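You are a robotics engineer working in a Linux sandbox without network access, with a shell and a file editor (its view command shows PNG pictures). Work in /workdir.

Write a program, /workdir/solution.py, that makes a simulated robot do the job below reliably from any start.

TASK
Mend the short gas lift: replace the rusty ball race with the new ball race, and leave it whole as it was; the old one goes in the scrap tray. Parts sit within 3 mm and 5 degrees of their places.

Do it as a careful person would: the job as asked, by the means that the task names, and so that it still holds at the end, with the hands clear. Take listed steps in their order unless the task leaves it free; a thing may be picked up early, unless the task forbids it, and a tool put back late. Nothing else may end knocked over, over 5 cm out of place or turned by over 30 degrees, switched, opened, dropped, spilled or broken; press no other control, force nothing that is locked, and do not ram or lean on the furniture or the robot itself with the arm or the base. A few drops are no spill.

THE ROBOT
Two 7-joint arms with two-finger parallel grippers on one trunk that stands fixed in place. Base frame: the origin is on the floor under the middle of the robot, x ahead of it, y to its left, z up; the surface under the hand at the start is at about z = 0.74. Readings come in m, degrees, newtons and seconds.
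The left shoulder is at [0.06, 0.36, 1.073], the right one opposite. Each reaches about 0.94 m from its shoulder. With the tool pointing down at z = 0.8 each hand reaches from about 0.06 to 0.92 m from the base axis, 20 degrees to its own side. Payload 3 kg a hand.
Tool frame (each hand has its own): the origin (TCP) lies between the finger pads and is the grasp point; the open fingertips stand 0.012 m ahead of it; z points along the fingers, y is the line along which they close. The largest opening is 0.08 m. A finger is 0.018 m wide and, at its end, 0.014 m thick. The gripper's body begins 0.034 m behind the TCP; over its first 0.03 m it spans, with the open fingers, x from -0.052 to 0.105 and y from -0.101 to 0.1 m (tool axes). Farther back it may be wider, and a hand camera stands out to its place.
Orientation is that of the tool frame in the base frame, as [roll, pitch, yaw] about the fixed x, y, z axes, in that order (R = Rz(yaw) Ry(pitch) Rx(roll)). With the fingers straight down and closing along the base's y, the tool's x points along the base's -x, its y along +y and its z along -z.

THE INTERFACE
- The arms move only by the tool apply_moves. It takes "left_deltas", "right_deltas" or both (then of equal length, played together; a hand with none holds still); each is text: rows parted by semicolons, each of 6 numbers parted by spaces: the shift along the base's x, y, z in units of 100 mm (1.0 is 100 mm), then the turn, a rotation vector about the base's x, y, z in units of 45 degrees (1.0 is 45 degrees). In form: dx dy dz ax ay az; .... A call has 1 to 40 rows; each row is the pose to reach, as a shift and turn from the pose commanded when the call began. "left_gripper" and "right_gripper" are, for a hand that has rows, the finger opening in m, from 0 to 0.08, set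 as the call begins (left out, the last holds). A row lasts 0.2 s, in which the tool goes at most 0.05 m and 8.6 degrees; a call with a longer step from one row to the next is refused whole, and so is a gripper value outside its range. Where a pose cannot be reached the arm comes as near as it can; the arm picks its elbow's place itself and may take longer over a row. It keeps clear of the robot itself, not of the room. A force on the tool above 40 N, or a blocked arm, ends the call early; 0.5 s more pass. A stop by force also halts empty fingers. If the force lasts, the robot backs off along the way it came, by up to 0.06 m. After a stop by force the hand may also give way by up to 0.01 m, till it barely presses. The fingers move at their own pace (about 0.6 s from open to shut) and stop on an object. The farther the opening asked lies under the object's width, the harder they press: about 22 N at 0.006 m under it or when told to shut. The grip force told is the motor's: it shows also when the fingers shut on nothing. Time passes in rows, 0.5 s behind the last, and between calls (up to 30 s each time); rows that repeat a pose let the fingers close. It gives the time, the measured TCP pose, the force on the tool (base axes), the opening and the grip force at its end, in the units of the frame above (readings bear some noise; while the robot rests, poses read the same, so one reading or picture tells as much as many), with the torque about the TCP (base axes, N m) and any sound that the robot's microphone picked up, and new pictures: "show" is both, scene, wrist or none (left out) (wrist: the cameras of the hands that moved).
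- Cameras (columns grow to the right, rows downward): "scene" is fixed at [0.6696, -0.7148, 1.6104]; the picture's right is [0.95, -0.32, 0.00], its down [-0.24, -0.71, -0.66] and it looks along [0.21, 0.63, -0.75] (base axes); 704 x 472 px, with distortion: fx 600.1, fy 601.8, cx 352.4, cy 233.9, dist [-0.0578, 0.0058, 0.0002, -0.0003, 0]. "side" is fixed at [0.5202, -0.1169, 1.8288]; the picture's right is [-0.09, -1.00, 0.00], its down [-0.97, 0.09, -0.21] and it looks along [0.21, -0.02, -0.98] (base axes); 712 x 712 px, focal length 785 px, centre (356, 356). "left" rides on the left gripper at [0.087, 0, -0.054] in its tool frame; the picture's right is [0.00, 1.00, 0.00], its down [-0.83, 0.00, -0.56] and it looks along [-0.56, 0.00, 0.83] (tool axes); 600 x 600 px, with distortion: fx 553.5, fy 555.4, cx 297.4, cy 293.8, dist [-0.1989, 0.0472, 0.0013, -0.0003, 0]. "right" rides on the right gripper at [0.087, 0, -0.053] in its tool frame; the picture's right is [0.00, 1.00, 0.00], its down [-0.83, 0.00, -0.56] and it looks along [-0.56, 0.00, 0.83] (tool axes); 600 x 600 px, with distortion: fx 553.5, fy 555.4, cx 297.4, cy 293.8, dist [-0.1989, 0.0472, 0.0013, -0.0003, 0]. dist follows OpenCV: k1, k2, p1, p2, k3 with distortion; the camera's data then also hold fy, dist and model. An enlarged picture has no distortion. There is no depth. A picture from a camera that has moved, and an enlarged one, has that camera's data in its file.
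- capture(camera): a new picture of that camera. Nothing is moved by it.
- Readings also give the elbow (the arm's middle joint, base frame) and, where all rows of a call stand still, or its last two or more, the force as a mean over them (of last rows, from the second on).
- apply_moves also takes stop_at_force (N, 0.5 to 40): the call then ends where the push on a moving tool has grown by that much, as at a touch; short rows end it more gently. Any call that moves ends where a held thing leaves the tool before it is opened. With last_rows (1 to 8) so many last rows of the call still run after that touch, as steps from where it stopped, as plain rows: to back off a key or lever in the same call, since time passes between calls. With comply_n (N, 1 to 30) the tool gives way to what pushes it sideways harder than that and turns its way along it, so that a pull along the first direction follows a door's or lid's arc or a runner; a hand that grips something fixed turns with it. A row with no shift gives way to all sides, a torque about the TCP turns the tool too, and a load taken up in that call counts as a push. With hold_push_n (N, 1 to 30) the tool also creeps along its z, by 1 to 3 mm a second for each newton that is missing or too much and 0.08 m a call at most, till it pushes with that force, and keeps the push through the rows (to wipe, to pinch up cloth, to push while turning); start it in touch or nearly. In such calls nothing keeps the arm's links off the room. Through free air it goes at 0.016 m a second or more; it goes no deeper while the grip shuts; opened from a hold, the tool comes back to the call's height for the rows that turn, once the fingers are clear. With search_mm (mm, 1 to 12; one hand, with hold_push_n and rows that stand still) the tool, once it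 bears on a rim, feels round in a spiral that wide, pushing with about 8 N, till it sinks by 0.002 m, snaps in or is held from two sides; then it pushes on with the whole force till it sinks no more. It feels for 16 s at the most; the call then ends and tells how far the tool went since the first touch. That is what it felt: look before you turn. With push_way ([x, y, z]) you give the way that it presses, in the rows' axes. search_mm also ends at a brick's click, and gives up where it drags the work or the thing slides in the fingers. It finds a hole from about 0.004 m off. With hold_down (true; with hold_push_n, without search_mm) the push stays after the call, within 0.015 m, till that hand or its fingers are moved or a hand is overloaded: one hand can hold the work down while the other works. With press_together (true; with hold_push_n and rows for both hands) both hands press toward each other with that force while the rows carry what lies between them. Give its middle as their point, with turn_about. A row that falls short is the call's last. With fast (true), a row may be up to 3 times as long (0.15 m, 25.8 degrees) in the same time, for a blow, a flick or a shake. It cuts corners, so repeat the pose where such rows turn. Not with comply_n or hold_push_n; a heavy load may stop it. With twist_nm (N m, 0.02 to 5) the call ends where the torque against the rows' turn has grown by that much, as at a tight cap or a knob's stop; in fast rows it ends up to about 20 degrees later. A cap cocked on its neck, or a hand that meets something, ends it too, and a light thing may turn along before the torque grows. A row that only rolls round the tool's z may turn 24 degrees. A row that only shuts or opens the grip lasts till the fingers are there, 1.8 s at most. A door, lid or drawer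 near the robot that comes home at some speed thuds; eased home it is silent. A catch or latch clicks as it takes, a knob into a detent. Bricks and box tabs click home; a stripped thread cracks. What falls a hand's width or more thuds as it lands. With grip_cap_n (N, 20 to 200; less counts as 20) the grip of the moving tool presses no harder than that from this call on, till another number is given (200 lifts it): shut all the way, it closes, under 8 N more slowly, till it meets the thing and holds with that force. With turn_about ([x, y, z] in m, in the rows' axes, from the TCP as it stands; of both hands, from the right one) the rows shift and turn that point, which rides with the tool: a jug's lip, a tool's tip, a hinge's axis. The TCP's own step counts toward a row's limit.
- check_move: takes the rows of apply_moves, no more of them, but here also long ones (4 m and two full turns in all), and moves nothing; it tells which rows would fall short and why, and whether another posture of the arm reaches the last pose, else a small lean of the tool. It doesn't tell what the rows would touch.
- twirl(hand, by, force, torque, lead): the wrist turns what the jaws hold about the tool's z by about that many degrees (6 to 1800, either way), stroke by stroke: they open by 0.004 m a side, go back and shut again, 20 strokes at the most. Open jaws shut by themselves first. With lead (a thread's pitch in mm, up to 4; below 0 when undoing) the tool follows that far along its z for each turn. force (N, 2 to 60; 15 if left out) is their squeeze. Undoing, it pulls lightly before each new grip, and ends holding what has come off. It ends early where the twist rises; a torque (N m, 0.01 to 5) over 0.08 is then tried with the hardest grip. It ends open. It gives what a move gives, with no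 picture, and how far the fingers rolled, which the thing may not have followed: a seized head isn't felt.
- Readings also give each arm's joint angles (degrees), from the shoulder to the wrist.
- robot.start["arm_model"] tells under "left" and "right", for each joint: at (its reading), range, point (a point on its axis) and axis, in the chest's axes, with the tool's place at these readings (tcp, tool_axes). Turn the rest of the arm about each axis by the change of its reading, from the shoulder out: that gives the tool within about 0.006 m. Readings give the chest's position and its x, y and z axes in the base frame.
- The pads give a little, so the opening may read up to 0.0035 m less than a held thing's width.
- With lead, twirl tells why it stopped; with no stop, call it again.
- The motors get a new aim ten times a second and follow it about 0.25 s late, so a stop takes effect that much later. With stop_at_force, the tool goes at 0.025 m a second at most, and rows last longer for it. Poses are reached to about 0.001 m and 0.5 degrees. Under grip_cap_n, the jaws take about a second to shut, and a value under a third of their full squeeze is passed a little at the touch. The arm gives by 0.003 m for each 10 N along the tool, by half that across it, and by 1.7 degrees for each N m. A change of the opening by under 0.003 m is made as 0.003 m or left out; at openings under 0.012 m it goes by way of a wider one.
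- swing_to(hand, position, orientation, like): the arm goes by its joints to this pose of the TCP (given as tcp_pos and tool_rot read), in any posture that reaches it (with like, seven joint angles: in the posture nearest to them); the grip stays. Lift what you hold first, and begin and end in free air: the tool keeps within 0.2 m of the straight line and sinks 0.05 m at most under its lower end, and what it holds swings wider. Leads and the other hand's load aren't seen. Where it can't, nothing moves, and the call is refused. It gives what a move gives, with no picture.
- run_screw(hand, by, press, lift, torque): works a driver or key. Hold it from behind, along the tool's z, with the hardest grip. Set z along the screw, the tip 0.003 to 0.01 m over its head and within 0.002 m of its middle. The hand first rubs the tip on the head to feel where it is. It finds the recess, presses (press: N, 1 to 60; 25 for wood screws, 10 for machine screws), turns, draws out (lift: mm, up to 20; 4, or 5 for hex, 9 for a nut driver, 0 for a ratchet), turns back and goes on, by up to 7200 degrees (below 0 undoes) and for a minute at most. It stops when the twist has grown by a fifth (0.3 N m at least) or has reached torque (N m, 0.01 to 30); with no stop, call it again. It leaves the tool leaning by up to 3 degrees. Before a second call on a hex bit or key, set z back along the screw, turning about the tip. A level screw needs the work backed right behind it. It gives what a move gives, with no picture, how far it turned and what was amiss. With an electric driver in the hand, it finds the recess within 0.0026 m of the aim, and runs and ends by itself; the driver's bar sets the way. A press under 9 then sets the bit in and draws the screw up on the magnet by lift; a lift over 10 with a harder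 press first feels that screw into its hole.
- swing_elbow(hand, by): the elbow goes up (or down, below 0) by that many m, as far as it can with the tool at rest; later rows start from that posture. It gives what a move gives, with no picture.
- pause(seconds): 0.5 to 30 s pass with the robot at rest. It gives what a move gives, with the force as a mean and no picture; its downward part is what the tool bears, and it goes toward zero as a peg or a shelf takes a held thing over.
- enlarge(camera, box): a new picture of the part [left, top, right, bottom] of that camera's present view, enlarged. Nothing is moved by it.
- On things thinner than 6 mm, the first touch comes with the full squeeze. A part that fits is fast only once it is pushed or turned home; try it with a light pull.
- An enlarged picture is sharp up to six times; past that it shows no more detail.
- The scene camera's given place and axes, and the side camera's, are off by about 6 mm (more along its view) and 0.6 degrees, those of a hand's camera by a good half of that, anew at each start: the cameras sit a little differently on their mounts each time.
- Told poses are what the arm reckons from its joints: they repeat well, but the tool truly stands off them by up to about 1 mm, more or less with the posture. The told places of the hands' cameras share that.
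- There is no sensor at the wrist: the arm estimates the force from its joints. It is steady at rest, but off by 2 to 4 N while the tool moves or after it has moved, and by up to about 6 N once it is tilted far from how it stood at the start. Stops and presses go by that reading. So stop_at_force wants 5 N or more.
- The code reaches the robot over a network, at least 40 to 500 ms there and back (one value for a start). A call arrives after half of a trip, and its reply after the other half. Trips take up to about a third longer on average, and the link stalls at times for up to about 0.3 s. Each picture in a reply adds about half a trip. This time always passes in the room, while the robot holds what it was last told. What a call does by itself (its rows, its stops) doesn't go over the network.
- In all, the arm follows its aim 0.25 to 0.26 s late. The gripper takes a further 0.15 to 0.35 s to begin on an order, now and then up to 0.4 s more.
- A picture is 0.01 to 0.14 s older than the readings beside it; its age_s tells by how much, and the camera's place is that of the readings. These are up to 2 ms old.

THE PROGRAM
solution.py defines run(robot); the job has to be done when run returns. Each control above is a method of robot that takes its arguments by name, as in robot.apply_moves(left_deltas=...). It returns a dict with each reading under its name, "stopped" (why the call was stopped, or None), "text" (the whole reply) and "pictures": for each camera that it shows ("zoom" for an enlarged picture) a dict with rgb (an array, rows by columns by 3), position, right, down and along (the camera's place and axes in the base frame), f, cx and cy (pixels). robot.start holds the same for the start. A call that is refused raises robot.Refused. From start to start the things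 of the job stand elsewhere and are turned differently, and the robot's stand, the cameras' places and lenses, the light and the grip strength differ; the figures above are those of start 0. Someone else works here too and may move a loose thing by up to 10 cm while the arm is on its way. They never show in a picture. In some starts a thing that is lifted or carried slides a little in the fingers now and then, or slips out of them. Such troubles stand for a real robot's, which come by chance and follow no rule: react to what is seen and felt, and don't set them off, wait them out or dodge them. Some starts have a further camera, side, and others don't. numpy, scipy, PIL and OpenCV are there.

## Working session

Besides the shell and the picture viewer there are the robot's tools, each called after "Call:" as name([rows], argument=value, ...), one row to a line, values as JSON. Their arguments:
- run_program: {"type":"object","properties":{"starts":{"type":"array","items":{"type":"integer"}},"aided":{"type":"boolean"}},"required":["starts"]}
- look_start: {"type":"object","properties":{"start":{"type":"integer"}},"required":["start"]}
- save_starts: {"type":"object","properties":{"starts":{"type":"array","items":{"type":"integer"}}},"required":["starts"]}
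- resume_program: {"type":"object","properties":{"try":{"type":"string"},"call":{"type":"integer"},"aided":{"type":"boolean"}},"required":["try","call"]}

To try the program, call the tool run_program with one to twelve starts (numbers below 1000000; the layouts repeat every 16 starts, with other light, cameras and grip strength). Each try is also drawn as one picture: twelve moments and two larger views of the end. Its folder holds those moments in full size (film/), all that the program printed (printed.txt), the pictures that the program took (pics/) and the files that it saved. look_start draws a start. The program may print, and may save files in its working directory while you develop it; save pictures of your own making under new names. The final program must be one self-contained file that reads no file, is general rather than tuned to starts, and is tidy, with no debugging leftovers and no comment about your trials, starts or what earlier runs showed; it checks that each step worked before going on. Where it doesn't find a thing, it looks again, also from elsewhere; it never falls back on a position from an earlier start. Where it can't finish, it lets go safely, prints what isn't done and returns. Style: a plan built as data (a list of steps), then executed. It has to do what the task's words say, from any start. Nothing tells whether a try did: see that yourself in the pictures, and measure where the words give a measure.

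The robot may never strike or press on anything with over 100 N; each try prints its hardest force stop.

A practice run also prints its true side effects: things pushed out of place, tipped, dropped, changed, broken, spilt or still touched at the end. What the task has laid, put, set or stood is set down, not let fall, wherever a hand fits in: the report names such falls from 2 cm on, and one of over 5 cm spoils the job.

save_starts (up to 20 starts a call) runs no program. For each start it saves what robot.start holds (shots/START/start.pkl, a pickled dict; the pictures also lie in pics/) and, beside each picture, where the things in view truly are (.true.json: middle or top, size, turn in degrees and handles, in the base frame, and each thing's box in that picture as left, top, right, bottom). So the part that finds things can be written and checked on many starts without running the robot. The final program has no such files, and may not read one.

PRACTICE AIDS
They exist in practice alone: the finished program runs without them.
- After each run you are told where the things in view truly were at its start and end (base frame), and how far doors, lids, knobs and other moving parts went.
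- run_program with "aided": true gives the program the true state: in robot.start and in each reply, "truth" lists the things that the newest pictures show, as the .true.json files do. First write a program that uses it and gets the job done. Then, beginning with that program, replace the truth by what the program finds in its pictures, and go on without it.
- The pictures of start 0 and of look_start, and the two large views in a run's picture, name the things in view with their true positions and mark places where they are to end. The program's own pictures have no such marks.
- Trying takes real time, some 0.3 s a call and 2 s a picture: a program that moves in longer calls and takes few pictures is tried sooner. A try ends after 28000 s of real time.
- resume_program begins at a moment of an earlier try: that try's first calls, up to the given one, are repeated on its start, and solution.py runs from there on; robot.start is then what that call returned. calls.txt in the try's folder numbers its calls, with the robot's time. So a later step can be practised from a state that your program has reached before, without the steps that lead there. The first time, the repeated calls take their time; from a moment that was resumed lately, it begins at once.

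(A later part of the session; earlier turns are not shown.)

```bash
cd /workdir && ls && wc -l core.py harness.py && sed -n 1,330p core.py
```

```text
aided1.py
build.sh
cam.py
core.py
data.py
dbg.py
harness.py
lib0.py
mont.py
padX.npy
pics
runs
shots
solution.py
start0
t1.py
t2.py
t3.py
t4.py
t5.py
t6.py
t7.py
t8.py
t9.py
v
vis.py
 1123 core.py
   63 harness.py
 1186 total
"""Mend the short gas lift: exchange its rusty ball race for the new one and build it up again.

PLAN, at the end of the file, lists the steps. Most of them bring one part to one place: find the part
with a hand camera, choose a grasp that keeps the whole arm clear, carry it, set it down by touch and
look whether it is there. If it is not, the part is searched for and the step starts over.

Lengths are metres, angles degrees. A pose is (x, y, z, yaw, tilt, roll); with all angles zero the
fingers point down, and a positive tilt points them away from the hand's camera.
"""
from dataclasses import dataclass, field

import cv2
import numpy as np
from scipy import ndimage
from scipy.spatial import cKDTree
from scipy.spatial.transform import Rotation

UP = np.array([0.0, 0.0, 1.0])
DOWN = np.diag([-1.0, 1.0, -1.0])


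class Setback(Exception):
    """Something did not go as meant; the step starts over."""


class Stuck(Exception):
    """The step cannot be done."""


def unit(v):
    return v / np.maximum(np.linalg.norm(v, axis=-1, keepdims=True), 1e-12)


def dot(a, b):
    return (a * b).sum(-1, keepdims=True)


def wrap(angle, period=360):
    return (angle + period / 2) % period - period / 2


def level(yaw):
    """The horizontal direction with this yaw."""
    return np.array([np.cos(np.radians(yaw)), np.sin(np.radians(yaw)), 0.0])


def bearing(v):
    return np.degrees(np.arctan2(v[1], v[0]))


def apart(a, b):
    """Horizontal distance."""
    return np.linalg.norm(a[..., :2] - b[..., :2], axis=-1)


def frames(poses):
    return Rotation.from_euler("ZYX", poses[..., 3:] * [1, -1, 1], degrees=True).as_matrix() @ DOWN


def raised(poses, by):
    return poses + np.multiply.outer(by, [0, 0, 1, 0, 0, 0])


def alike(a, b):
    """Whether two poses differ by no more than a small correction."""
    return np.linalg.norm(a[:3] - b[:3]) < 0.008 and np.abs(wrap(a[3:] - b[3:])).max() < 6


# ---------------------------------------------------------------- pictures

CELL = 0.002
GRID = np.stack(np.meshgrid(np.arange(0.4, 1.1, CELL), np.arange(-0.9, 0.9, CELL), indexing="ij"), -1)
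SMOOTH, SHARP = 0.013, 0.035    # limits for the change of log brightness per pixel
GOOD_MATCH = 0.45
COLOUR_WEIGHTS = np.array([1.0, 1.0, 0.35])


class View:
    """A picture together with the camera that took it."""

    def __init__(self, picture, shift=0.0, white=0.0):
        self.rgb = np.ascontiguousarray(picture["rgb"]).astype(np.float32)
        self.eye = np.array(picture["position"], float) + shift
        self.axes = np.array([picture[k] for k in ("right", "down", "along")], float)
        self.focal = np.array([picture["f"], picture.get("fy", picture["f"])], float)
        self.centre = np.array([picture["cx"], picture["cy"]], float)
        self.dist = np.array(picture.get("dist", np.zeros(5)), float)
        self.white = white
        self.fields = {}

    def pixels(self, points):
        local = (points - self.eye) @ self.axes.T
        flat = local[..., :2] / np.maximum(local[..., 2:], 1e-3)
        if self.dist.any():
            k1, k2, p1, p2, k3 = self.dist
            x, y = flat[..., :1], flat[..., 1:]
            r2 = np.minimum(x * x + y * y, 1.2)
            flat = flat * (1 + r2 * (k1 + r2 * (k2 + r2 * k3)) + 2 * (p1 * y + p2 * x)) + r2 * [p2, p1]
        return flat * self.focal + self.centre

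    def overhead(self, image, z, grid=GRID):
        """A map of the picture, as it lies on the level z."""
        at = self.pixels(np.dstack([grid, np.full(grid.shape[:2], z)]))
        return cv2.remap(image.astype(np.float32), np.clip(at, -9, 9999).astype(np.float32), None, cv2.INTER_LINEAR)

    def colours(self):
        """Redness, blueness and brightness of each pixel, as log ratios to the table's."""
        r, g, b = np.moveaxis(np.log(cv2.GaussianBlur(self.rgb, (0, 0), 1.5) + 8), 2, 0)
        return np.dstack([r - g, b - g, (r + g + b) / 3]) - self.white

    def likeness(self, colour):
        return np.exp(-(((self.colours() - colour) * COLOUR_WEIGHTS / 0.28) ** 2).sum(2))

    def roughness(self):
        image = cv2.GaussianBlur(np.log(self.rgb + 20), (0, 0), 1.2)
        return np.sqrt(sum(cv2.Sobel(image, cv2.CV_32F, k, 1 - k) ** 2 for k in (0, 1)).mean(2)) / 8

    def silhouette(self, shape, middle, axis):
        points = shape.outline(self.eye, middle[None], axis[None])[0][0]
        hull = cv2.convexHull(np.clip(self.pixels(points), -9999, 9999).astype(np.int32))
        return cv2.fillConvexPoly(np.zeros(self.rgb.shape[:2], np.uint8), hull, 1) > 0

    def edges(self, blur):
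        """Thin edges as doubled-angle vectors, spread over blur pixels."""
        if not self.fields:
            image = cv2.GaussianBlur(np.sqrt(self.rgb + 4), (0, 0), 1.1)
            gx, gy = (cv2.Sobel(image, cv2.CV_32F, k, 1 - k) for k in (1, 0))
            way = np.dstack([(gx * gx - gy * gy).sum(2), 2 * (gx * gy).sum(2)])
            power = np.linalg.norm(way, axis=2)
            angle = np.arctan2(way[..., 1], way[..., 0]) / 2
            rows, columns = np.indices(power.shape, dtype=np.float32)
            ridge = np.ones(power.shape, bool)
            for sign in (-1, 1):
                beside = cv2.remap(power, columns + sign * np.cos(angle), rows + sign * np.sin(angle), cv2.INTER_LINEAR)
                ridge &= power >= beside
            self.fields[0] = way * (ridge / (power + 15 * np.median(power) + 1e-3))[..., None]
        if blur not in self.fields:
            self.fields[blur] = cv2.GaussianBlur(self.fields[0], (0, 0), blur) * blur * 2.5
        return self.fields[blur]

    def match(self, points, tangents, weights, blur):
        """How well each outline lies on the picture's edges, from about 0 to 1."""
        at = self.pixels(points)
        u, v = np.moveaxis(unit(self.pixels(points + 1e-4 * tangents) - at), 2, 0)
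        found = cv2.remap(self.edges(blur), at.astype(np.float32), None, cv2.INTER_LINEAR)
        along = found[..., 0] * (v * v - u * u) - 2 * found[..., 1] * u * v
        return (np.minimum(along, 1.0) * weights).sum(1) / np.maximum(weights.sum(1), 1e-9)


def best_fit(view, outline, start, spread, tries=1200):
    """Search the parameters of outline() within start +- spread, coarse to fine; returns them and their match."""
    random = np.random.default_rng(0)
    start, spread = np.array(start, float), np.array(spread, float)
    points, _, weights = outline(np.vstack([start, start + 0.01 * np.diag(spread)]))
    at = view.pixels(points[:, weights[0] > 0])
    motion = (100 * (at[1:] - at[0])).reshape(len(start), -1)
    pull = motion @ motion.T / (2 * at.shape[1])
    spans = np.sqrt(np.abs(np.linalg.eigvalsh(pull)))
    ladder = [b for b in (16, 10, 6, 4) if np.maximum(2.4 * spans / b, 1).prod() > tries] + [2.5, 1.6]
    crowd = random.uniform(-1, 1, (tries, len(start)))
    for blur, step in [(b, b) for b in ladder for _ in range(2)] + [(1.2, s) for s in (1.2, 0.8, 0.5, 0.3, 0.2, 0.1)]:
        batches = np.array_split(crowd, len(crowd) // 400 + 1)
        score = np.concatenate([view.match(*outline(start + batch * spread), blur) for batch in batches])
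        keep, rest = [], crowd[np.argsort(-score)]
        while len(rest) and len(keep) < 16:
            keep.append(rest[0])
            rest = rest[(((rest - rest[0]) @ pull) * (rest - rest[0])).sum(1) > (0.7 * step) ** 2]
        scatter = np.linalg.cholesky(np.linalg.inv(pull / (0.45 * step) ** 2 + 9 * np.eye(len(start))))
        parents = np.vstack([np.repeat(keep, 14, 0), np.repeat(keep[:2], 30, 0)])
        crowd = np.clip(np.vstack([keep, parents + random.normal(size=parents.shape) @ scatter.T]), -1.3, 1.3)
    return start + keep[0] * spread, float(score.max())


class Shape:
    """A body of revolution; its profile (radius, height in mm) runs outward over the top, down and back in."""

    def __init__(self, profile, bore=0.0):
        profile = np.array(profile, float) / 1000
        self.bore = bore / 1000
        self.radius, self.height = profile[:, 0].max(), np.ptp(profile[:, 1])
        sides = unit(np.diff(profile, axis=0))
        normals = np.c_[-sides[:, 1], sides[:, 0]]
        rows = []
        for k, (r, z) in enumerate(profile[1:-1]):
            count = int(np.clip(r * 3000, 16, 44))
            for angle in (np.arange(count) + 0.5) * 2 * np.pi / count:
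                rows.append([r, z, np.cos(angle), np.sin(angle), *normals[k], *normals[k + 1]])
        self.rims = np.array(rows).T
        wall = profile[profile[:, 0] == self.radius, 1]
        self.wall = np.linspace(wall.min(), wall.max(), int(np.clip(np.ptp(wall) * 600, 3, 14)) + 2)[1:-1]

    def depth(self, axis):
        """How far its lowest point lies under its middle."""
        upright = np.minimum(np.abs(axis[..., 2]), 1)
        return self.height / 2 * upright + self.radius * np.sqrt(1 - upright ** 2)

    def outline(self, eye, middles, axes):
        """Points, tangents and visibility of the edges, for many poses at once."""
        high = dot(eye - middles, axes)
        toward = eye - middles - high * axes + 1e-9
        far = np.linalg.norm(toward, axis=1, keepdims=True)
        turns = np.stack([toward / far, np.cross(axes, toward / far), axes], 1)
        r, z, c, s, nr1, nz1, nr2, nz2 = self.rims
        out, rise = far * c - r, high - z
        seen = (nr1 * out + nz1 * rise > 0) | (nr2 * out + nz2 * rise > 0)
        sunk = np.maximum((np.sign(high) * (self.height / 2 - 0.001) - z) / rise, 0)
        through = np.hypot(r * c + sunk * (far - r * c), r * s * (1 - sunk)) < self.bore + 1e-4
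        points, tangents = [np.c_[r * c, r * s, z] @ turns], [np.c_[-s, c, 0 * z] @ turns]
        weights = [seen & ((r > self.bore + 0.002) | (sunk == 0) | through)]
        graze = np.minimum(self.radius / far, 1)
        for sign in (-1, 1):
            foot = self.radius * (graze * turns[:, 0] + sign * np.sqrt(1 - graze ** 2) * turns[:, 1])
            points.append(foot[:, None] + self.wall[:, None] * axes[:, None])
            tangents.append(np.repeat(axes[:, None], len(self.wall), 1))
            weights.append(np.repeat(graze < 0.6, len(self.wall), 1))
        return np.hstack(points) + middles[:, None], np.hstack(tangents), np.hstack(weights).astype(float)


@dataclass
class Sighting:
    middle: np.ndarray
    axis: np.ndarray
    match: float


def locate(view, shape, middle, axis, shift, lean=0.0):
    """Fit a shape near a guess. It is taken to lean away from the guess only where that matches clearly better."""
    side = unit(np.cross(axis, [0.3, 0.9, 0.1]))
    sides = np.array([side, np.cross(axis, side)])

    def pose(p):
        return p[..., :3], unit(axis + p[..., 3:] @ sides)

    best = None
    for slope in sorted({0.0, lean}):
        spread = [*np.broadcast_to(shift, 3), slope, slope]
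        found, match = best_fit(view, lambda p: shape.outline(view.eye, *pose(p)), [*middle, 0, 0], spread)
        if best is None or match > best.match + 0.03:
            best = Sighting(*pose(found), match)
    return best


def strokes(lines):
    """Points and tangents along straight edges, each given by its two ends."""
    starts, ways = lines[:, :1], lines[:, 1:] - lines[:, :1]
    points = starts + np.linspace(0.15, 0.85, 9)[:, None] * ways
    return points.reshape(-1, 3), np.repeat(unit(ways[:, 0]), 9, 0)


def fit_edges(view, lines, shift, turn=0.0):
    """Shift straight edges, and turn them about the vertical, onto the picture; returns shift, turn and match."""
    points, tangents = strokes(lines)
    middle = points.mean(0)

    def outline(p):
        turns = Rotation.from_euler("z", -p[:, 3:], degrees=True).as_matrix()
        return (points - middle) @ turns + middle + p[:, None, :3], tangents @ turns, np.ones((len(p), len(points)))

    found, match = best_fit(view, outline, np.zeros(4), [*shift, turn])
    return found[:3], found[3], match


# ---------------------------------------------------------------- the things of the job

def ring(radius, height, edge=0.52, bore=5.35, mouth=0.8):
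    h = height / 2
    half = [(bore, h - mouth), (bore + mouth, h), (radius - edge, h), (radius, h - edge)]
    lower = [(r, -z) for r, z in half[::-1]]
    return Shape([lower[-1], *half, *lower, half[0]], bore)


WASHER, RACE = ring(13.6, 7.08), ring(12.8, 6.92)
CAP = Shape([(0, 7.5), (9.5, 7.5), (11, 6), (11, 3.5), (11, -7.2), (10.7, -7.5), (6, -7.5), (5.2, -6.7), (5.2, 3)], 5.2)
TUBE = Shape([(5.7, 48.5), (5.7, 51.5), (6.9, 52.7), (24.65, 52.7), (24.95, 52.4), (24.95, -52.2), (24.5, -52.7),
              (22, -52.7), (22, 48.5)], 5.8)
ROD_TIP = Shape([(0, 0), (3.4, 0), (5, -1.6), (5, -10)])
ROD_HEIGHT, PLATE_HEIGHT, COLUMN_RADIUS = 0.183, 0.012, 0.016
TRAY_HALF, TRAY_HEIGHT, TRAY_FLOOR = np.array([0.054, 0.0415]), 0.026, 0.004
COLOURS = {"red": (0.9, -0.1, -0.55), "blue": (-0.25, 0.33, -0.55), "green": (-0.55, -0.45, -0.45),
           "rust": (0.38, -0.3, -0.15), "steel": (0.04, -0.06, 0.0), "black": (0.06, -0.05, -1.05)}


@dataclass(eq=False)
class Part:
    shape: Shape
    colour: str
    seat: float                 # height of its middle over the table when it sits on the rod
    neck: float = 0.0           # how far from its middle, along its axis, the fingers take it
    reversible: bool = False    # both faces are alike
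    middle: np.ndarray = None
    axis: np.ndarray = field(default_factory=UP.copy)
    lost: bool = True           # if so, middle is only where it was last known to be
    bay: np.ndarray = None      # its place on the table while it is off the lift
    shunned: list = field(default_factory=list)

    def spine(self):
        """Distances along its axis at which balls of its radius make up the part."""
        return np.linspace(-1, 1, 3) * max(self.shape.height / 2 - self.shape.radius / 2, 0)

    def seen_at(self, sighting):
        flip = self.reversible and sighting.axis[2] < 0
        self.middle, self.axis, self.lost = sighting.middle, -sighting.axis if flip else sighting.axis, False

    def confirms(self, view, sighting):
        """Whether a fitted outline is good and has this part's colour inside."""
        inside = view.silhouette(self.shape, sighting.middle, sighting.axis)
        if sighting.match < GOOD_MATCH or not inside.any():
            return False
        colour = np.median(view.colours()[inside], 0)
        off = {name: np.linalg.norm((colour - c) * COLOUR_WEIGHTS) for name, c in COLOURS.items()}
        return off[self.colour] < min(off.values()) + 0.08


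def make_parts():
    return {"cap": Part(CAP, "red", 0.1805),
            "top washer": Part(WASHER, "steel", 0.1685, reversible=True),
            "tube": Part(TUBE, "black", 0.112, neck=0.045),
            "upper washer": Part(WASHER, "steel", 0.1575, reversible=True),
            "rusty race": Part(RACE, "rust", 0.150, reversible=True),
            "new race": Part(RACE, "green", 0.150, reversible=True)}


class Obstacle:
    """Round posts that stand on the table. One that is not sure is avoided only where that is easy."""

    def __init__(self, points, radius, top, sure=True):
        self.tree = cKDTree(np.atleast_2d(points)[:, :2])
        self.radius, self.top, self.sure = radius, top, sure

    def distance(self, points):
```

```bash
cd /workdir && sed -n 330,680p core.py
```

```text
    def distance(self, points):
        beside = self.tree.query(points[..., :2], distance_upper_bound=0.15)[0] - self.radius
        return np.hypot(np.clip(beside, 0, 1), np.maximum(points[..., 2] - self.top, 0))


# ---------------------------------------------------------------- a hand and its arm

PAD = np.array([[8.64, 9.47, 9.6], [6.85, 0.99, 10.78], [8.77, 9.38, -5.85], [12.95, 8.0, -6.22], [-8.13, 7.97, -6.22],
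                [-9.0, 0.08, -5.55], [-8.79, -0.08, 1.2]])[[[0, 1], [0, 2], [3, 4], [4, 5], [5, 6]]] / 1000
FINGER = np.array([*[(x, y, 0.009, 0.003) for x in (-0.006, 0, 0.006) for y in (-0.002, 0.004, 0.011)],
                   (0, 0.009, -0.004, 0.011), (0, 0.016, -0.022, 0.014)])
GRIPPER = np.array([*[(0, y, -0.064, 0.031) for y in (-0.072, -0.036, 0, 0.036, 0.072)],
                    (0, -0.086, -0.048, 0.016), (0, 0.086, -0.048, 0.016), (-0.034, 0, -0.062, 0.022),
                    (0.093, 0, -0.064, 0.02), (0.06, 0, -0.085, 0.018), (0, 0, -0.125, 0.05), (0, 0, -0.2, 0.06)])
FOREARM = np.array([*[(back, 0, 0.062) for back in (0, 0.06, 0.12, 0.18, 0.25)],
                    *[(back, 0.07, 0.058) for back in (0, 0.06, 0.12)]])
FINGERS = 2 * len(FINGER)
UPPER_ARM, LOWER_ARM, FLANGE, WRIST_OFFSET, ELBOW_OFFSET = 0.3266, 0.3928, 0.207, 0.088, 0.0825
BRISK, CARRYING, GENTLE = (0.035, 0.03), (0.012, 0.02), (0.004, 0.004)    # steps across and upward per row


class Hand:
    def __init__(self, robot, side, sounds):
        self.robot, self.side, self.sounds = robot, side, sounds
        self.sign = 1 if side == "left" else -1
        self.shoulder = np.add(robot.start["chest position"], robot.start["arm_model"][side]["point"][0])
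        self.rest = np.array([0.45, 0.38 * self.sign, 1.15, 0, 0, 0])
        self.load = self.hold = self.white = None    # the part held, its sighting in the tool frame, the table's colour
        self.read(robot.start)
        self.lens = View(robot.start["pictures"][side])
        self.lens.eye, self.lens.axes = (self.lens.eye - self.pose[:3]) @ self.frame, self.lens.axes @ self.frame
        self.camera_shift, self.camera_match = np.zeros(3), 0.0

    def unwound(self, yaw, point):
        """The same yaw, counted within the range of the last joint."""
        middle = bearing(point - self.shoulder) - 45 * self.sign
        return middle + wrap(yaw - middle)

    def read(self, reply):
        position = np.array(reply[self.side + "_tcp_pos"], float)
        self.frame = Rotation.from_euler("xyz", reply[self.side + "_tool_rot"], degrees=True).as_matrix()
        yaw, pitch, roll = Rotation.from_matrix(self.frame @ DOWN).as_euler("ZYX", degrees=True)
        self.pose = np.r_[position, self.unwound(yaw, position), -pitch, roll]
        self.force = np.array(reply[self.side + "_contact_force"], float)
        self.opening = float(reply[self.side + "_grip_width"])
        self.stopped = reply.get("stopped")
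        self.sounds.append(str(reply.get("heard", "")))
        if self.load and self.opening < self.load.shape.radius:
            self.load.middle, self.load.lost, self.load = position, True, None
            raise Setback("the part slipped out of the fingers")

    def send(self, rows, opening=None, touch=None):
        order = {self.side + "_deltas": "; ".join(" ".join(f"{v:.5f}" for v in row) for row in rows)}
        if opening is not None:
            order[self.side + "_gripper"] = float(np.clip(opening, 0, 0.08))
        if touch:
            order["stop_at_force"] = touch
        self.read(self.robot.apply_moves(**order))

    def follow(self, *legs, pace=BRISK, opening=None, touch=None):
        """Move along legs, each a pose or a line of poses. With touch (N), stop there and tell whether it came."""
        poses = [self.pose]
        for leg in legs:
            line = np.vstack([poses[-1], leg])
            step = np.abs(np.diff(line, axis=0))
            needs = np.max([np.hypot(step[:, 0], step[:, 1]) / pace[0], step[:, 2] / pace[1], step[:, 3:].sum(1) / 7], 0)
            clock = np.r_[0, np.cumsum(needs + 1e-9)]
            times = np.linspace(0, clock[-1], int(np.ceil(clock[-1])) + 1)[1:]
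            poses += list(np.transpose([np.interp(times, clock, column) for column in line.T]))
        for first in range(1, len(poses), 40):
            some = np.array(poses[first:first + 40])
            turns = Rotation.from_matrix(frames(some) @ self.frame.T).as_rotvec(degrees=True)
            self.send(np.c_[(some[:, :3] - self.pose[:3]) * 10, turns / 45], opening, touch)
            if self.stopped and touch:
                return True
            if self.stopped or not alike(self.pose, some[-1]):
                raise Setback("the arm did not get where it was sent")
        return False

    def nudge(self, rise):
        """Shift the arm's aim up or down, whatever it bears on."""
        count = int(np.ceil(abs(rise) / 0.01))
        self.send([[0, 0, 10 * rise * (k + 1) / count, 0, 0, 0] for k in range(count)])

    def grip(self, opening):
        self.send(np.zeros((1, 6)), opening)
        if abs(self.opening - opening) > 0.003:
            self.send(np.zeros((2, 6)))

    def look(self, target=None, half=0.045):
        """The hand camera's whole picture, or an enlarged one of the space round a target."""
        if target is None:
            picture = self.robot.capture(camera=self.side)["pictures"][self.side]
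        else:
            local = (target - self.pose[:3]) @ self.frame - self.camera_shift
            width = len(self.lens.rgb)
            size = int(np.clip(self.lens.focal[0] * half / np.linalg.norm(local - self.lens.eye), 50, width // 2))
            u, v = (int(k) for k in np.clip(self.lens.pixels(local), size, width - size))
            picture = self.robot.enlarge(camera=self.side, box=[u - size, v - size, u + size, v + size])["pictures"]["zoom"]
        if self.white is None:
            self.white = np.median(View(picture).colours()[:400], (0, 1))
        return View(picture, self.frame @ self.camera_shift, self.white)

    def calibrate(self):
        """Find where the camera really sits, from the outline of the finger pads in its picture."""
        self.grip(0.04)
        pad = PAD + [0, self.opening / 2, 0]
        lines = np.vstack([pad, pad * [1, -1, 1]]) @ self.frame.T + self.pose[:3]
        shift, _, match = fit_edges(self.look(self.pose[:3], 0.038), lines, [0.011] * 3)
        if match > max(self.camera_match, GOOD_MATCH):
            self.camera_shift, self.camera_match = self.camera_shift - shift @ self.frame, match

    def posture(self, poses):
        """The wrist, the forearm's two axes and a cost that grows toward the limits of the arm, for many poses."""
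        x, y, z = np.moveaxis(frames(poses), 2, 0)
        hub = poses[:, :3] - FLANGE * z
        back = unit(self.shoulder - hub)
        for _ in range(3):
            offset = unit(back - dot(back, z) * z)
            wrist = hub + WRIST_OFFSET * offset
            reach = np.linalg.norm(wrist - self.shoulder, axis=1, keepdims=True)
            along = (UPPER_ARM ** 2 - LOWER_ARM ** 2 + reach ** 2) / (2 * reach)
            out = (wrist - self.shoulder) / reach
            rise = np.sqrt(np.maximum(UPPER_ARM ** 2 - along ** 2, 0)) + ELBOW_OFFSET
            back = unit(self.shoulder + along * out + rise * unit(UP - dot(UP, out) * out) - wrist)
        twist = np.degrees(np.arctan2(dot(offset, y), dot(offset, x)))
        cost = (np.maximum(reach - 0.67, 0) / 0.02) ** 2 + np.abs(twist) / 60
        cost[(reach > 0.712) | (np.abs(wrap(twist + 45 * self.sign)) > 150) | (dot(back, z) < -0.9)] = np.inf
        return wrist, back, -self.sign * np.cross(z, offset), cost[:, 0]

    def balls(self, poses, opening):
        """Centres and radii of balls that make up the fingers (first), the gripper and the forearm."""
        finger = FINGER + [0, opening / 2, 0, 0]
        tool = np.vstack([finger, finger * [1, -1, 1, 1], GRIPPER])
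        wrist, back, inward, _ = self.posture(poses)
        centres = np.hstack([poses[:, None, :3] + tool[:, :3] @ frames(poses).transpose(0, 2, 1),
                             wrist[:, None] + FOREARM[:, :1] * back[:, None] + FOREARM[:, 1:2] * inward[:, None]])
        return centres, np.r_[tool[:, 3], FOREARM[:, 2]]


# ---------------------------------------------------------------- the bench

class Bench:
    """What is known of the work area, and the choice of poses and ways in it."""

    def __init__(self, hands):
        self.hands = hands
        self.parts = make_parts()
        self.table = 0.74
        self.lift = None        # foot of the rod's axis, on the table
        self.tray = None        # (x, y, yaw)
        self.bare = self.outside = self.others = None
        self.taken_spots = []

    def map_table(self, views):
        """Mark the bare table and what lies outside it: the floor and other people's things."""
        self.bare = np.zeros(GRID.shape[:2], bool)
        for view in views:
            plain = (view.roughness() < SMOOTH) & (np.linalg.norm(view.colours()[..., :2], axis=2) < 0.1)
            labels, count = ndimage.label(ndimage.binary_opening(plain, iterations=2))
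            if count:
                largest = labels == np.bincount(labels.ravel())[1:].argmax() + 1
                self.bare |= view.overhead(ndimage.binary_closing(largest, iterations=3), self.table) > 0.5
        self.outside = ~ndimage.binary_fill_holes(self.bare)
        behind = self.outside & (np.cumsum(self.bare, axis=0) > 10)
        self.others = Obstacle(GRID[::5, ::5][behind[::5, ::5]], 0.0, self.table + 0.08, sure=False)

    def colour_map(self, view, colour, height, size):
        """How far a patch of that size, at that height over each place, has the colour."""
        return cv2.blur(view.overhead(view.likeness(COLOURS[colour]), self.table + height), (int(size / CELL),) * 2)

    def peak(self, score, least):
        return np.r_[GRID.reshape(-1, 2)[score.argmax()], self.table] if score.max() > least else None

    def find_lift(self, views):
        """The lift is the red cap that stands over a blue plate."""
        top = self.parts["cap"].seat + 0.004
        self.lift = self.peak(sum(self.colour_map(view, "blue", PLATE_HEIGHT, 0.1) * self.colour_map(view, "red", top, 0.02)
                                  for view in views), 0.1)
        if self.lift is not None:
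            for name, part in self.parts.items():
                if name != "new race":
                    part.middle, part.lost = self.lift + part.seat * UP, False

    def find_new_race(self, views):
        spot = self.peak(sum(self.colour_map(view, "green", 0.014, 0.024) for view in views) * ~self.outside, 0.2)
        if spot is not None:
            self.parts["new race"].seen_at(Sighting(spot + 0.012 * UP, UP, 0.0))

    def refine_lift(self, part):
        """A part seen in its seat tells more exactly where the rod and the table are."""
        foot, trust = part.middle - part.seat * UP, 0.8 if part.shape is CAP else 0.4
        if part.axis[2] > 0.995 and abs(foot[2] - self.table) < (0.01 if part.shape is CAP else 0.003):
            self.table += trust * (foot[2] - self.table)
            seated = [other for other in self.parts.values() if other is not part and self.on_rod(other)]
            self.lift = np.r_[foot[:2], self.table]
            for other in seated:
                other.middle = self.lift + other.seat * UP

    def tray_rim(self, tray):
        sides = np.array([level(tray[2]), level(tray[2] + 90)]) * TRAY_HALF[:, None]
        corners = np.array([[1, 1], [-1, 1], [-1, -1], [1, -1]]) @ sides + [*tray[:2], self.table + TRAY_HEIGHT]
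        return np.stack([corners, np.roll(corners, 1, 0)], 1)

    def find_tray(self, views):
        """Fit the tray's rim round the largest red patch; tells whether it was found."""
        best = GOOD_MATCH - 0.1
        found = None
        for view in views:
            spot = self.peak(self.colour_map(view, "red", TRAY_HEIGHT / 2, 0.08), 0.35)
            for yaw in (0, 60, 120) if spot is not None else ():
                shift, turn, match = fit_edges(view, self.tray_rim([*spot[:2], yaw]), [0.025, 0.025, 0.002], 30)
                if match > best:
                    best, found = match, np.r_[spot[:2] + shift[:2], yaw + turn]
        self.tray = self.tray if found is None else found
        return found is not None

    def on_rod(self, part):
        return not part.lost and apart(part.middle, self.lift) < 0.02 and part.middle[2] > self.table + 0.08

    def is_at(self, part, place):
        if part.lost:
            return False
        if place == "tray":
            if self.tray is None or part.middle[2] > self.table + TRAY_HEIGHT:
                return False
            off = np.array([level(self.tray[2]), level(self.tray[2] + 90)])[:, :2] @ (part.middle[:2] - self.tray[:2])
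            return bool((np.abs(off) < TRAY_HALF).all())
        if place == "bay":
            return part.axis[2] > 0.98 and part.bay is not None and apart(part.middle, part.bay) < 0.03
        return part.axis[2] > 0.995 and np.abs(part.middle - self.lift - part.seat * UP).max() < 0.003

    def obstacles(self, but=None, column=True):
        if self.lift is None:
            return []
        found = [self.others]
        if column:
            found.append(Obstacle(self.lift, COLUMN_RADIUS, self.table + ROD_HEIGHT + 0.005))
        if self.tray is not None:
            found.append(Obstacle(strokes(self.tray_rim(self.tray))[0], 0.003, self.table + TRAY_HEIGHT))
        for part in self.parts.values():
            if part is not but and not part.lost and (column or not self.on_rod(part)):
                posts = part.middle + part.spine()[:, None] * part.axis
                found.append(Obstacle(posts, part.shape.radius, part.middle[2] + part.shape.depth(part.axis)))
        return found

    def rate(self, hand, poses, opening, obstacles, stroke=0.0):
        """The cost of each pose: infinite out of reach or in collision, and growing near either."""
        cost = np.maximum(hand.posture(poses)[3], hand.posture(raised(poses, stroke))[3]) + np.abs(poses[:, 4]) / 8
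        cost -= 0.7 * (np.abs(wrap(poses[:, 3:] - hand.pose[3:])).max(1) < 6)
        able = np.flatnonzero(np.isfinite(cost))
        if not len(able):
            return cost
        centres, radii = hand.balls(poses[able], opening)
        finger = np.arange(len(radii)) < FINGERS
        margin, weight = np.where(finger, 0.003, 0.022), np.where(finger, 1, 10)
        over_table = np.where(finger, 1, centres[..., 2] - self.table)
        for distance, sure in [(over_table, True)] + [(o.distance(centres), o.sure) for o in obstacles]:
            lack = np.maximum(1 - (distance - radii) / margin, 0)
            if sure:
                cost[able] += np.where(lack.max(1) > 0.8, np.inf, lack ** 2 @ weight)
            else:
                cost[able] += (lack ** 2).sum(1)
        return cost

    def orientations(self, hand, point, tilts, first_yaw=0.0, roll=0.0):
        yaws = hand.unwound(first_yaw + np.arange(0, 360, 15), point)
        return np.array([[*point, yaw, tilt, roll] for tilt in tilts for yaw in yaws])

    def grasps(self, hand, part, opening, clutter):
        """Ways to take the part, cheapest first: cost, pose and the part's place in the tool frame."""
        neck = part.middle + part.axis * part.neck * (-1 if part.axis[2] < -0.7 else 1)
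        poses = self.orientations(hand, neck, range(-70, 71, 5), bearing(part.axis) if abs(part.axis[2]) < 0.99 else 0)
        tilts = np.radians(poses[:, 4])
        lowest = part.middle[2] - part.shape.depth(part.axis) + 0.0017
        poses[:, 2] = np.maximum(neck[2], lowest + 0.012 * np.cos(tilts) + 0.0075 * np.abs(np.sin(tilts)))
        turns = frames(poses)
        middles, axes = np.einsum("ni,nij->nj", part.middle - poses[:, :3], turns), part.axis @ turns
        on_rod = self.on_rod(part)
        stroke = self.clear_of_rod(part) - part.middle[2] if on_rod else 0.04
        cost = self.rate(hand, poses, opening, self.obstacles(part, not on_rod) + clutter, stroke)
        cost += (axes[:, 1] / 0.15) ** 2
        cost[(np.abs(axes[:, 1]) > 0.45) | (middles[:, 2] < -0.004)] = np.inf
        for side, pose in part.shunned:
            near = (np.abs(wrap(poses[:, 3] - pose[3], 180)) < 20) & (np.abs(poses[:, 4] - pose[4]) < 8)
            cost += 6 * near * (side == hand.side and apart(pose, neck) < 0.01)
        if part.reversible:
            axes *= np.where(axes[:, 2:] > 0, -1, 1)
        pitches = np.round(np.degrees(np.arctan2(axes[:, 0], axes[:, 2])) / 5)
        order = [k for k in np.argsort(cost) if np.isfinite(cost[k])]
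        cheapest = {pitches[k]: k for k in order[::-1]}
        return [(cost[k], poses[k], Sighting(middles[k], axes[k], 0.0)) for k in sorted(cheapest.values(), key=cost.item)]

    def clear_of_rod(self, part):
        """The height of the part's middle when it hangs well over the rod."""
        return self.table + ROD_HEIGHT + 0.016 + part.shape.height / 2

    def release(self, hand, part, hold, place):
        """The cost and the best pose for setting down a part that sits in the hand as hold tells."""
        if place == "tray" and self.tray is None:
            return np.inf, None
        forward, sideways, upward = DOWN @ hold.axis
        pitch = np.degrees(np.arctan2(forward, upward))
        roll = np.degrees(np.arctan2(sideways, max(upward, 0.5)))
        leans = {0: 0.0}
        if place != "rod":
            leans.update({lean: (lean / 6) ** 2 for lean in (-18, -9, 9, 18)})
        if place == "bay" and abs(pitch) > 100:
            leans.update({lean: 40 + ((abs(lean) - 90) / 6) ** 2 for lean in (-108, -99, -90, 90, 99, 108)})
        tilts = {wrap(pitch + lean): extra for lean, extra in leans.items() if abs(wrap(pitch + lean)) < 76}
        if not tilts:
            return np.inf, None
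        if place == "rod":
            spots = [self.lift + (part.seat - part.shape.height / 2) * UP]
        elif place == "tray":
            middle = np.r_[self.tray[:2], self.table + TRAY_FLOOR]
            spots = [middle + off * level(self.tray[2]) for off in (0, -0.018, 0.018)]
        else:
            spots = [np.r_[self.bay(part)[:2], self.table]]
        poses = np.vstack([self.orientations(hand, spot, tilts, roll=roll) for spot in spots])
        turns = frames(poses)
        poses[:, :3] += part.shape.depth(turns @ hold.axis)[:, None] * UP - turns @ hold.middle
        stroke = self.clear_of_rod(part) - self.table - part.seat if place == "rod" else 0.04
        cost = self.rate(hand, poses, 2 * part.shape.radius + 0.012, self.obstacles(part, place != "rod"), stroke)
        cost += np.array([tilts[tilt] for tilt in poses[:, 4]])
        cost += np.repeat([30 * apart(spot, spots[0]) for spot in spots], len(poses) // len(spots))
        return cost.min(), poses[cost.argmin()]

    def plan(self, part, place, opening, clutter):
        """The hand, grasp and hold that serve best to bring the part to the place or, failing that, to its bay."""
        grasps = [(*grasp, hand) for hand in self.hands for grasp in self.grasps(hand, part, opening, clutter)]
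        grasps.sort(key=lambda grasp: grasp[0])
        for goal in dict.fromkeys([place, "bay"]):
            least, best = np.inf, None
            for cost, pose, hold, hand in grasps:
                if cost - 0.7 < least:
                    cost += self.release(hand, part, hold, goal)[0]
                    if cost < least:
                        least, best = cost, (hand, pose, hold)
            if best:
                return best
        raise Stuck("no hand can get at the part")

    def pressing_pose(self, part):
        """The hand and pose that put the closed fingertips on top of a part on the rod."""
        choices = []
        for hand in self.hands:
            poses = self.orientations(hand, part.middle + part.shape.height / 2 * UP, (0, 5, 10, 15))
            poses[:, :3] -= 0.012 * frames(poses)[:, :, 2]
            cost = self.rate(hand, poses, 0.0, self.obstacles(part, False), 0.03) + poses[:, 4] / 4
            choices.append((cost.min(), hand, poses[cost.argmin()]))
```

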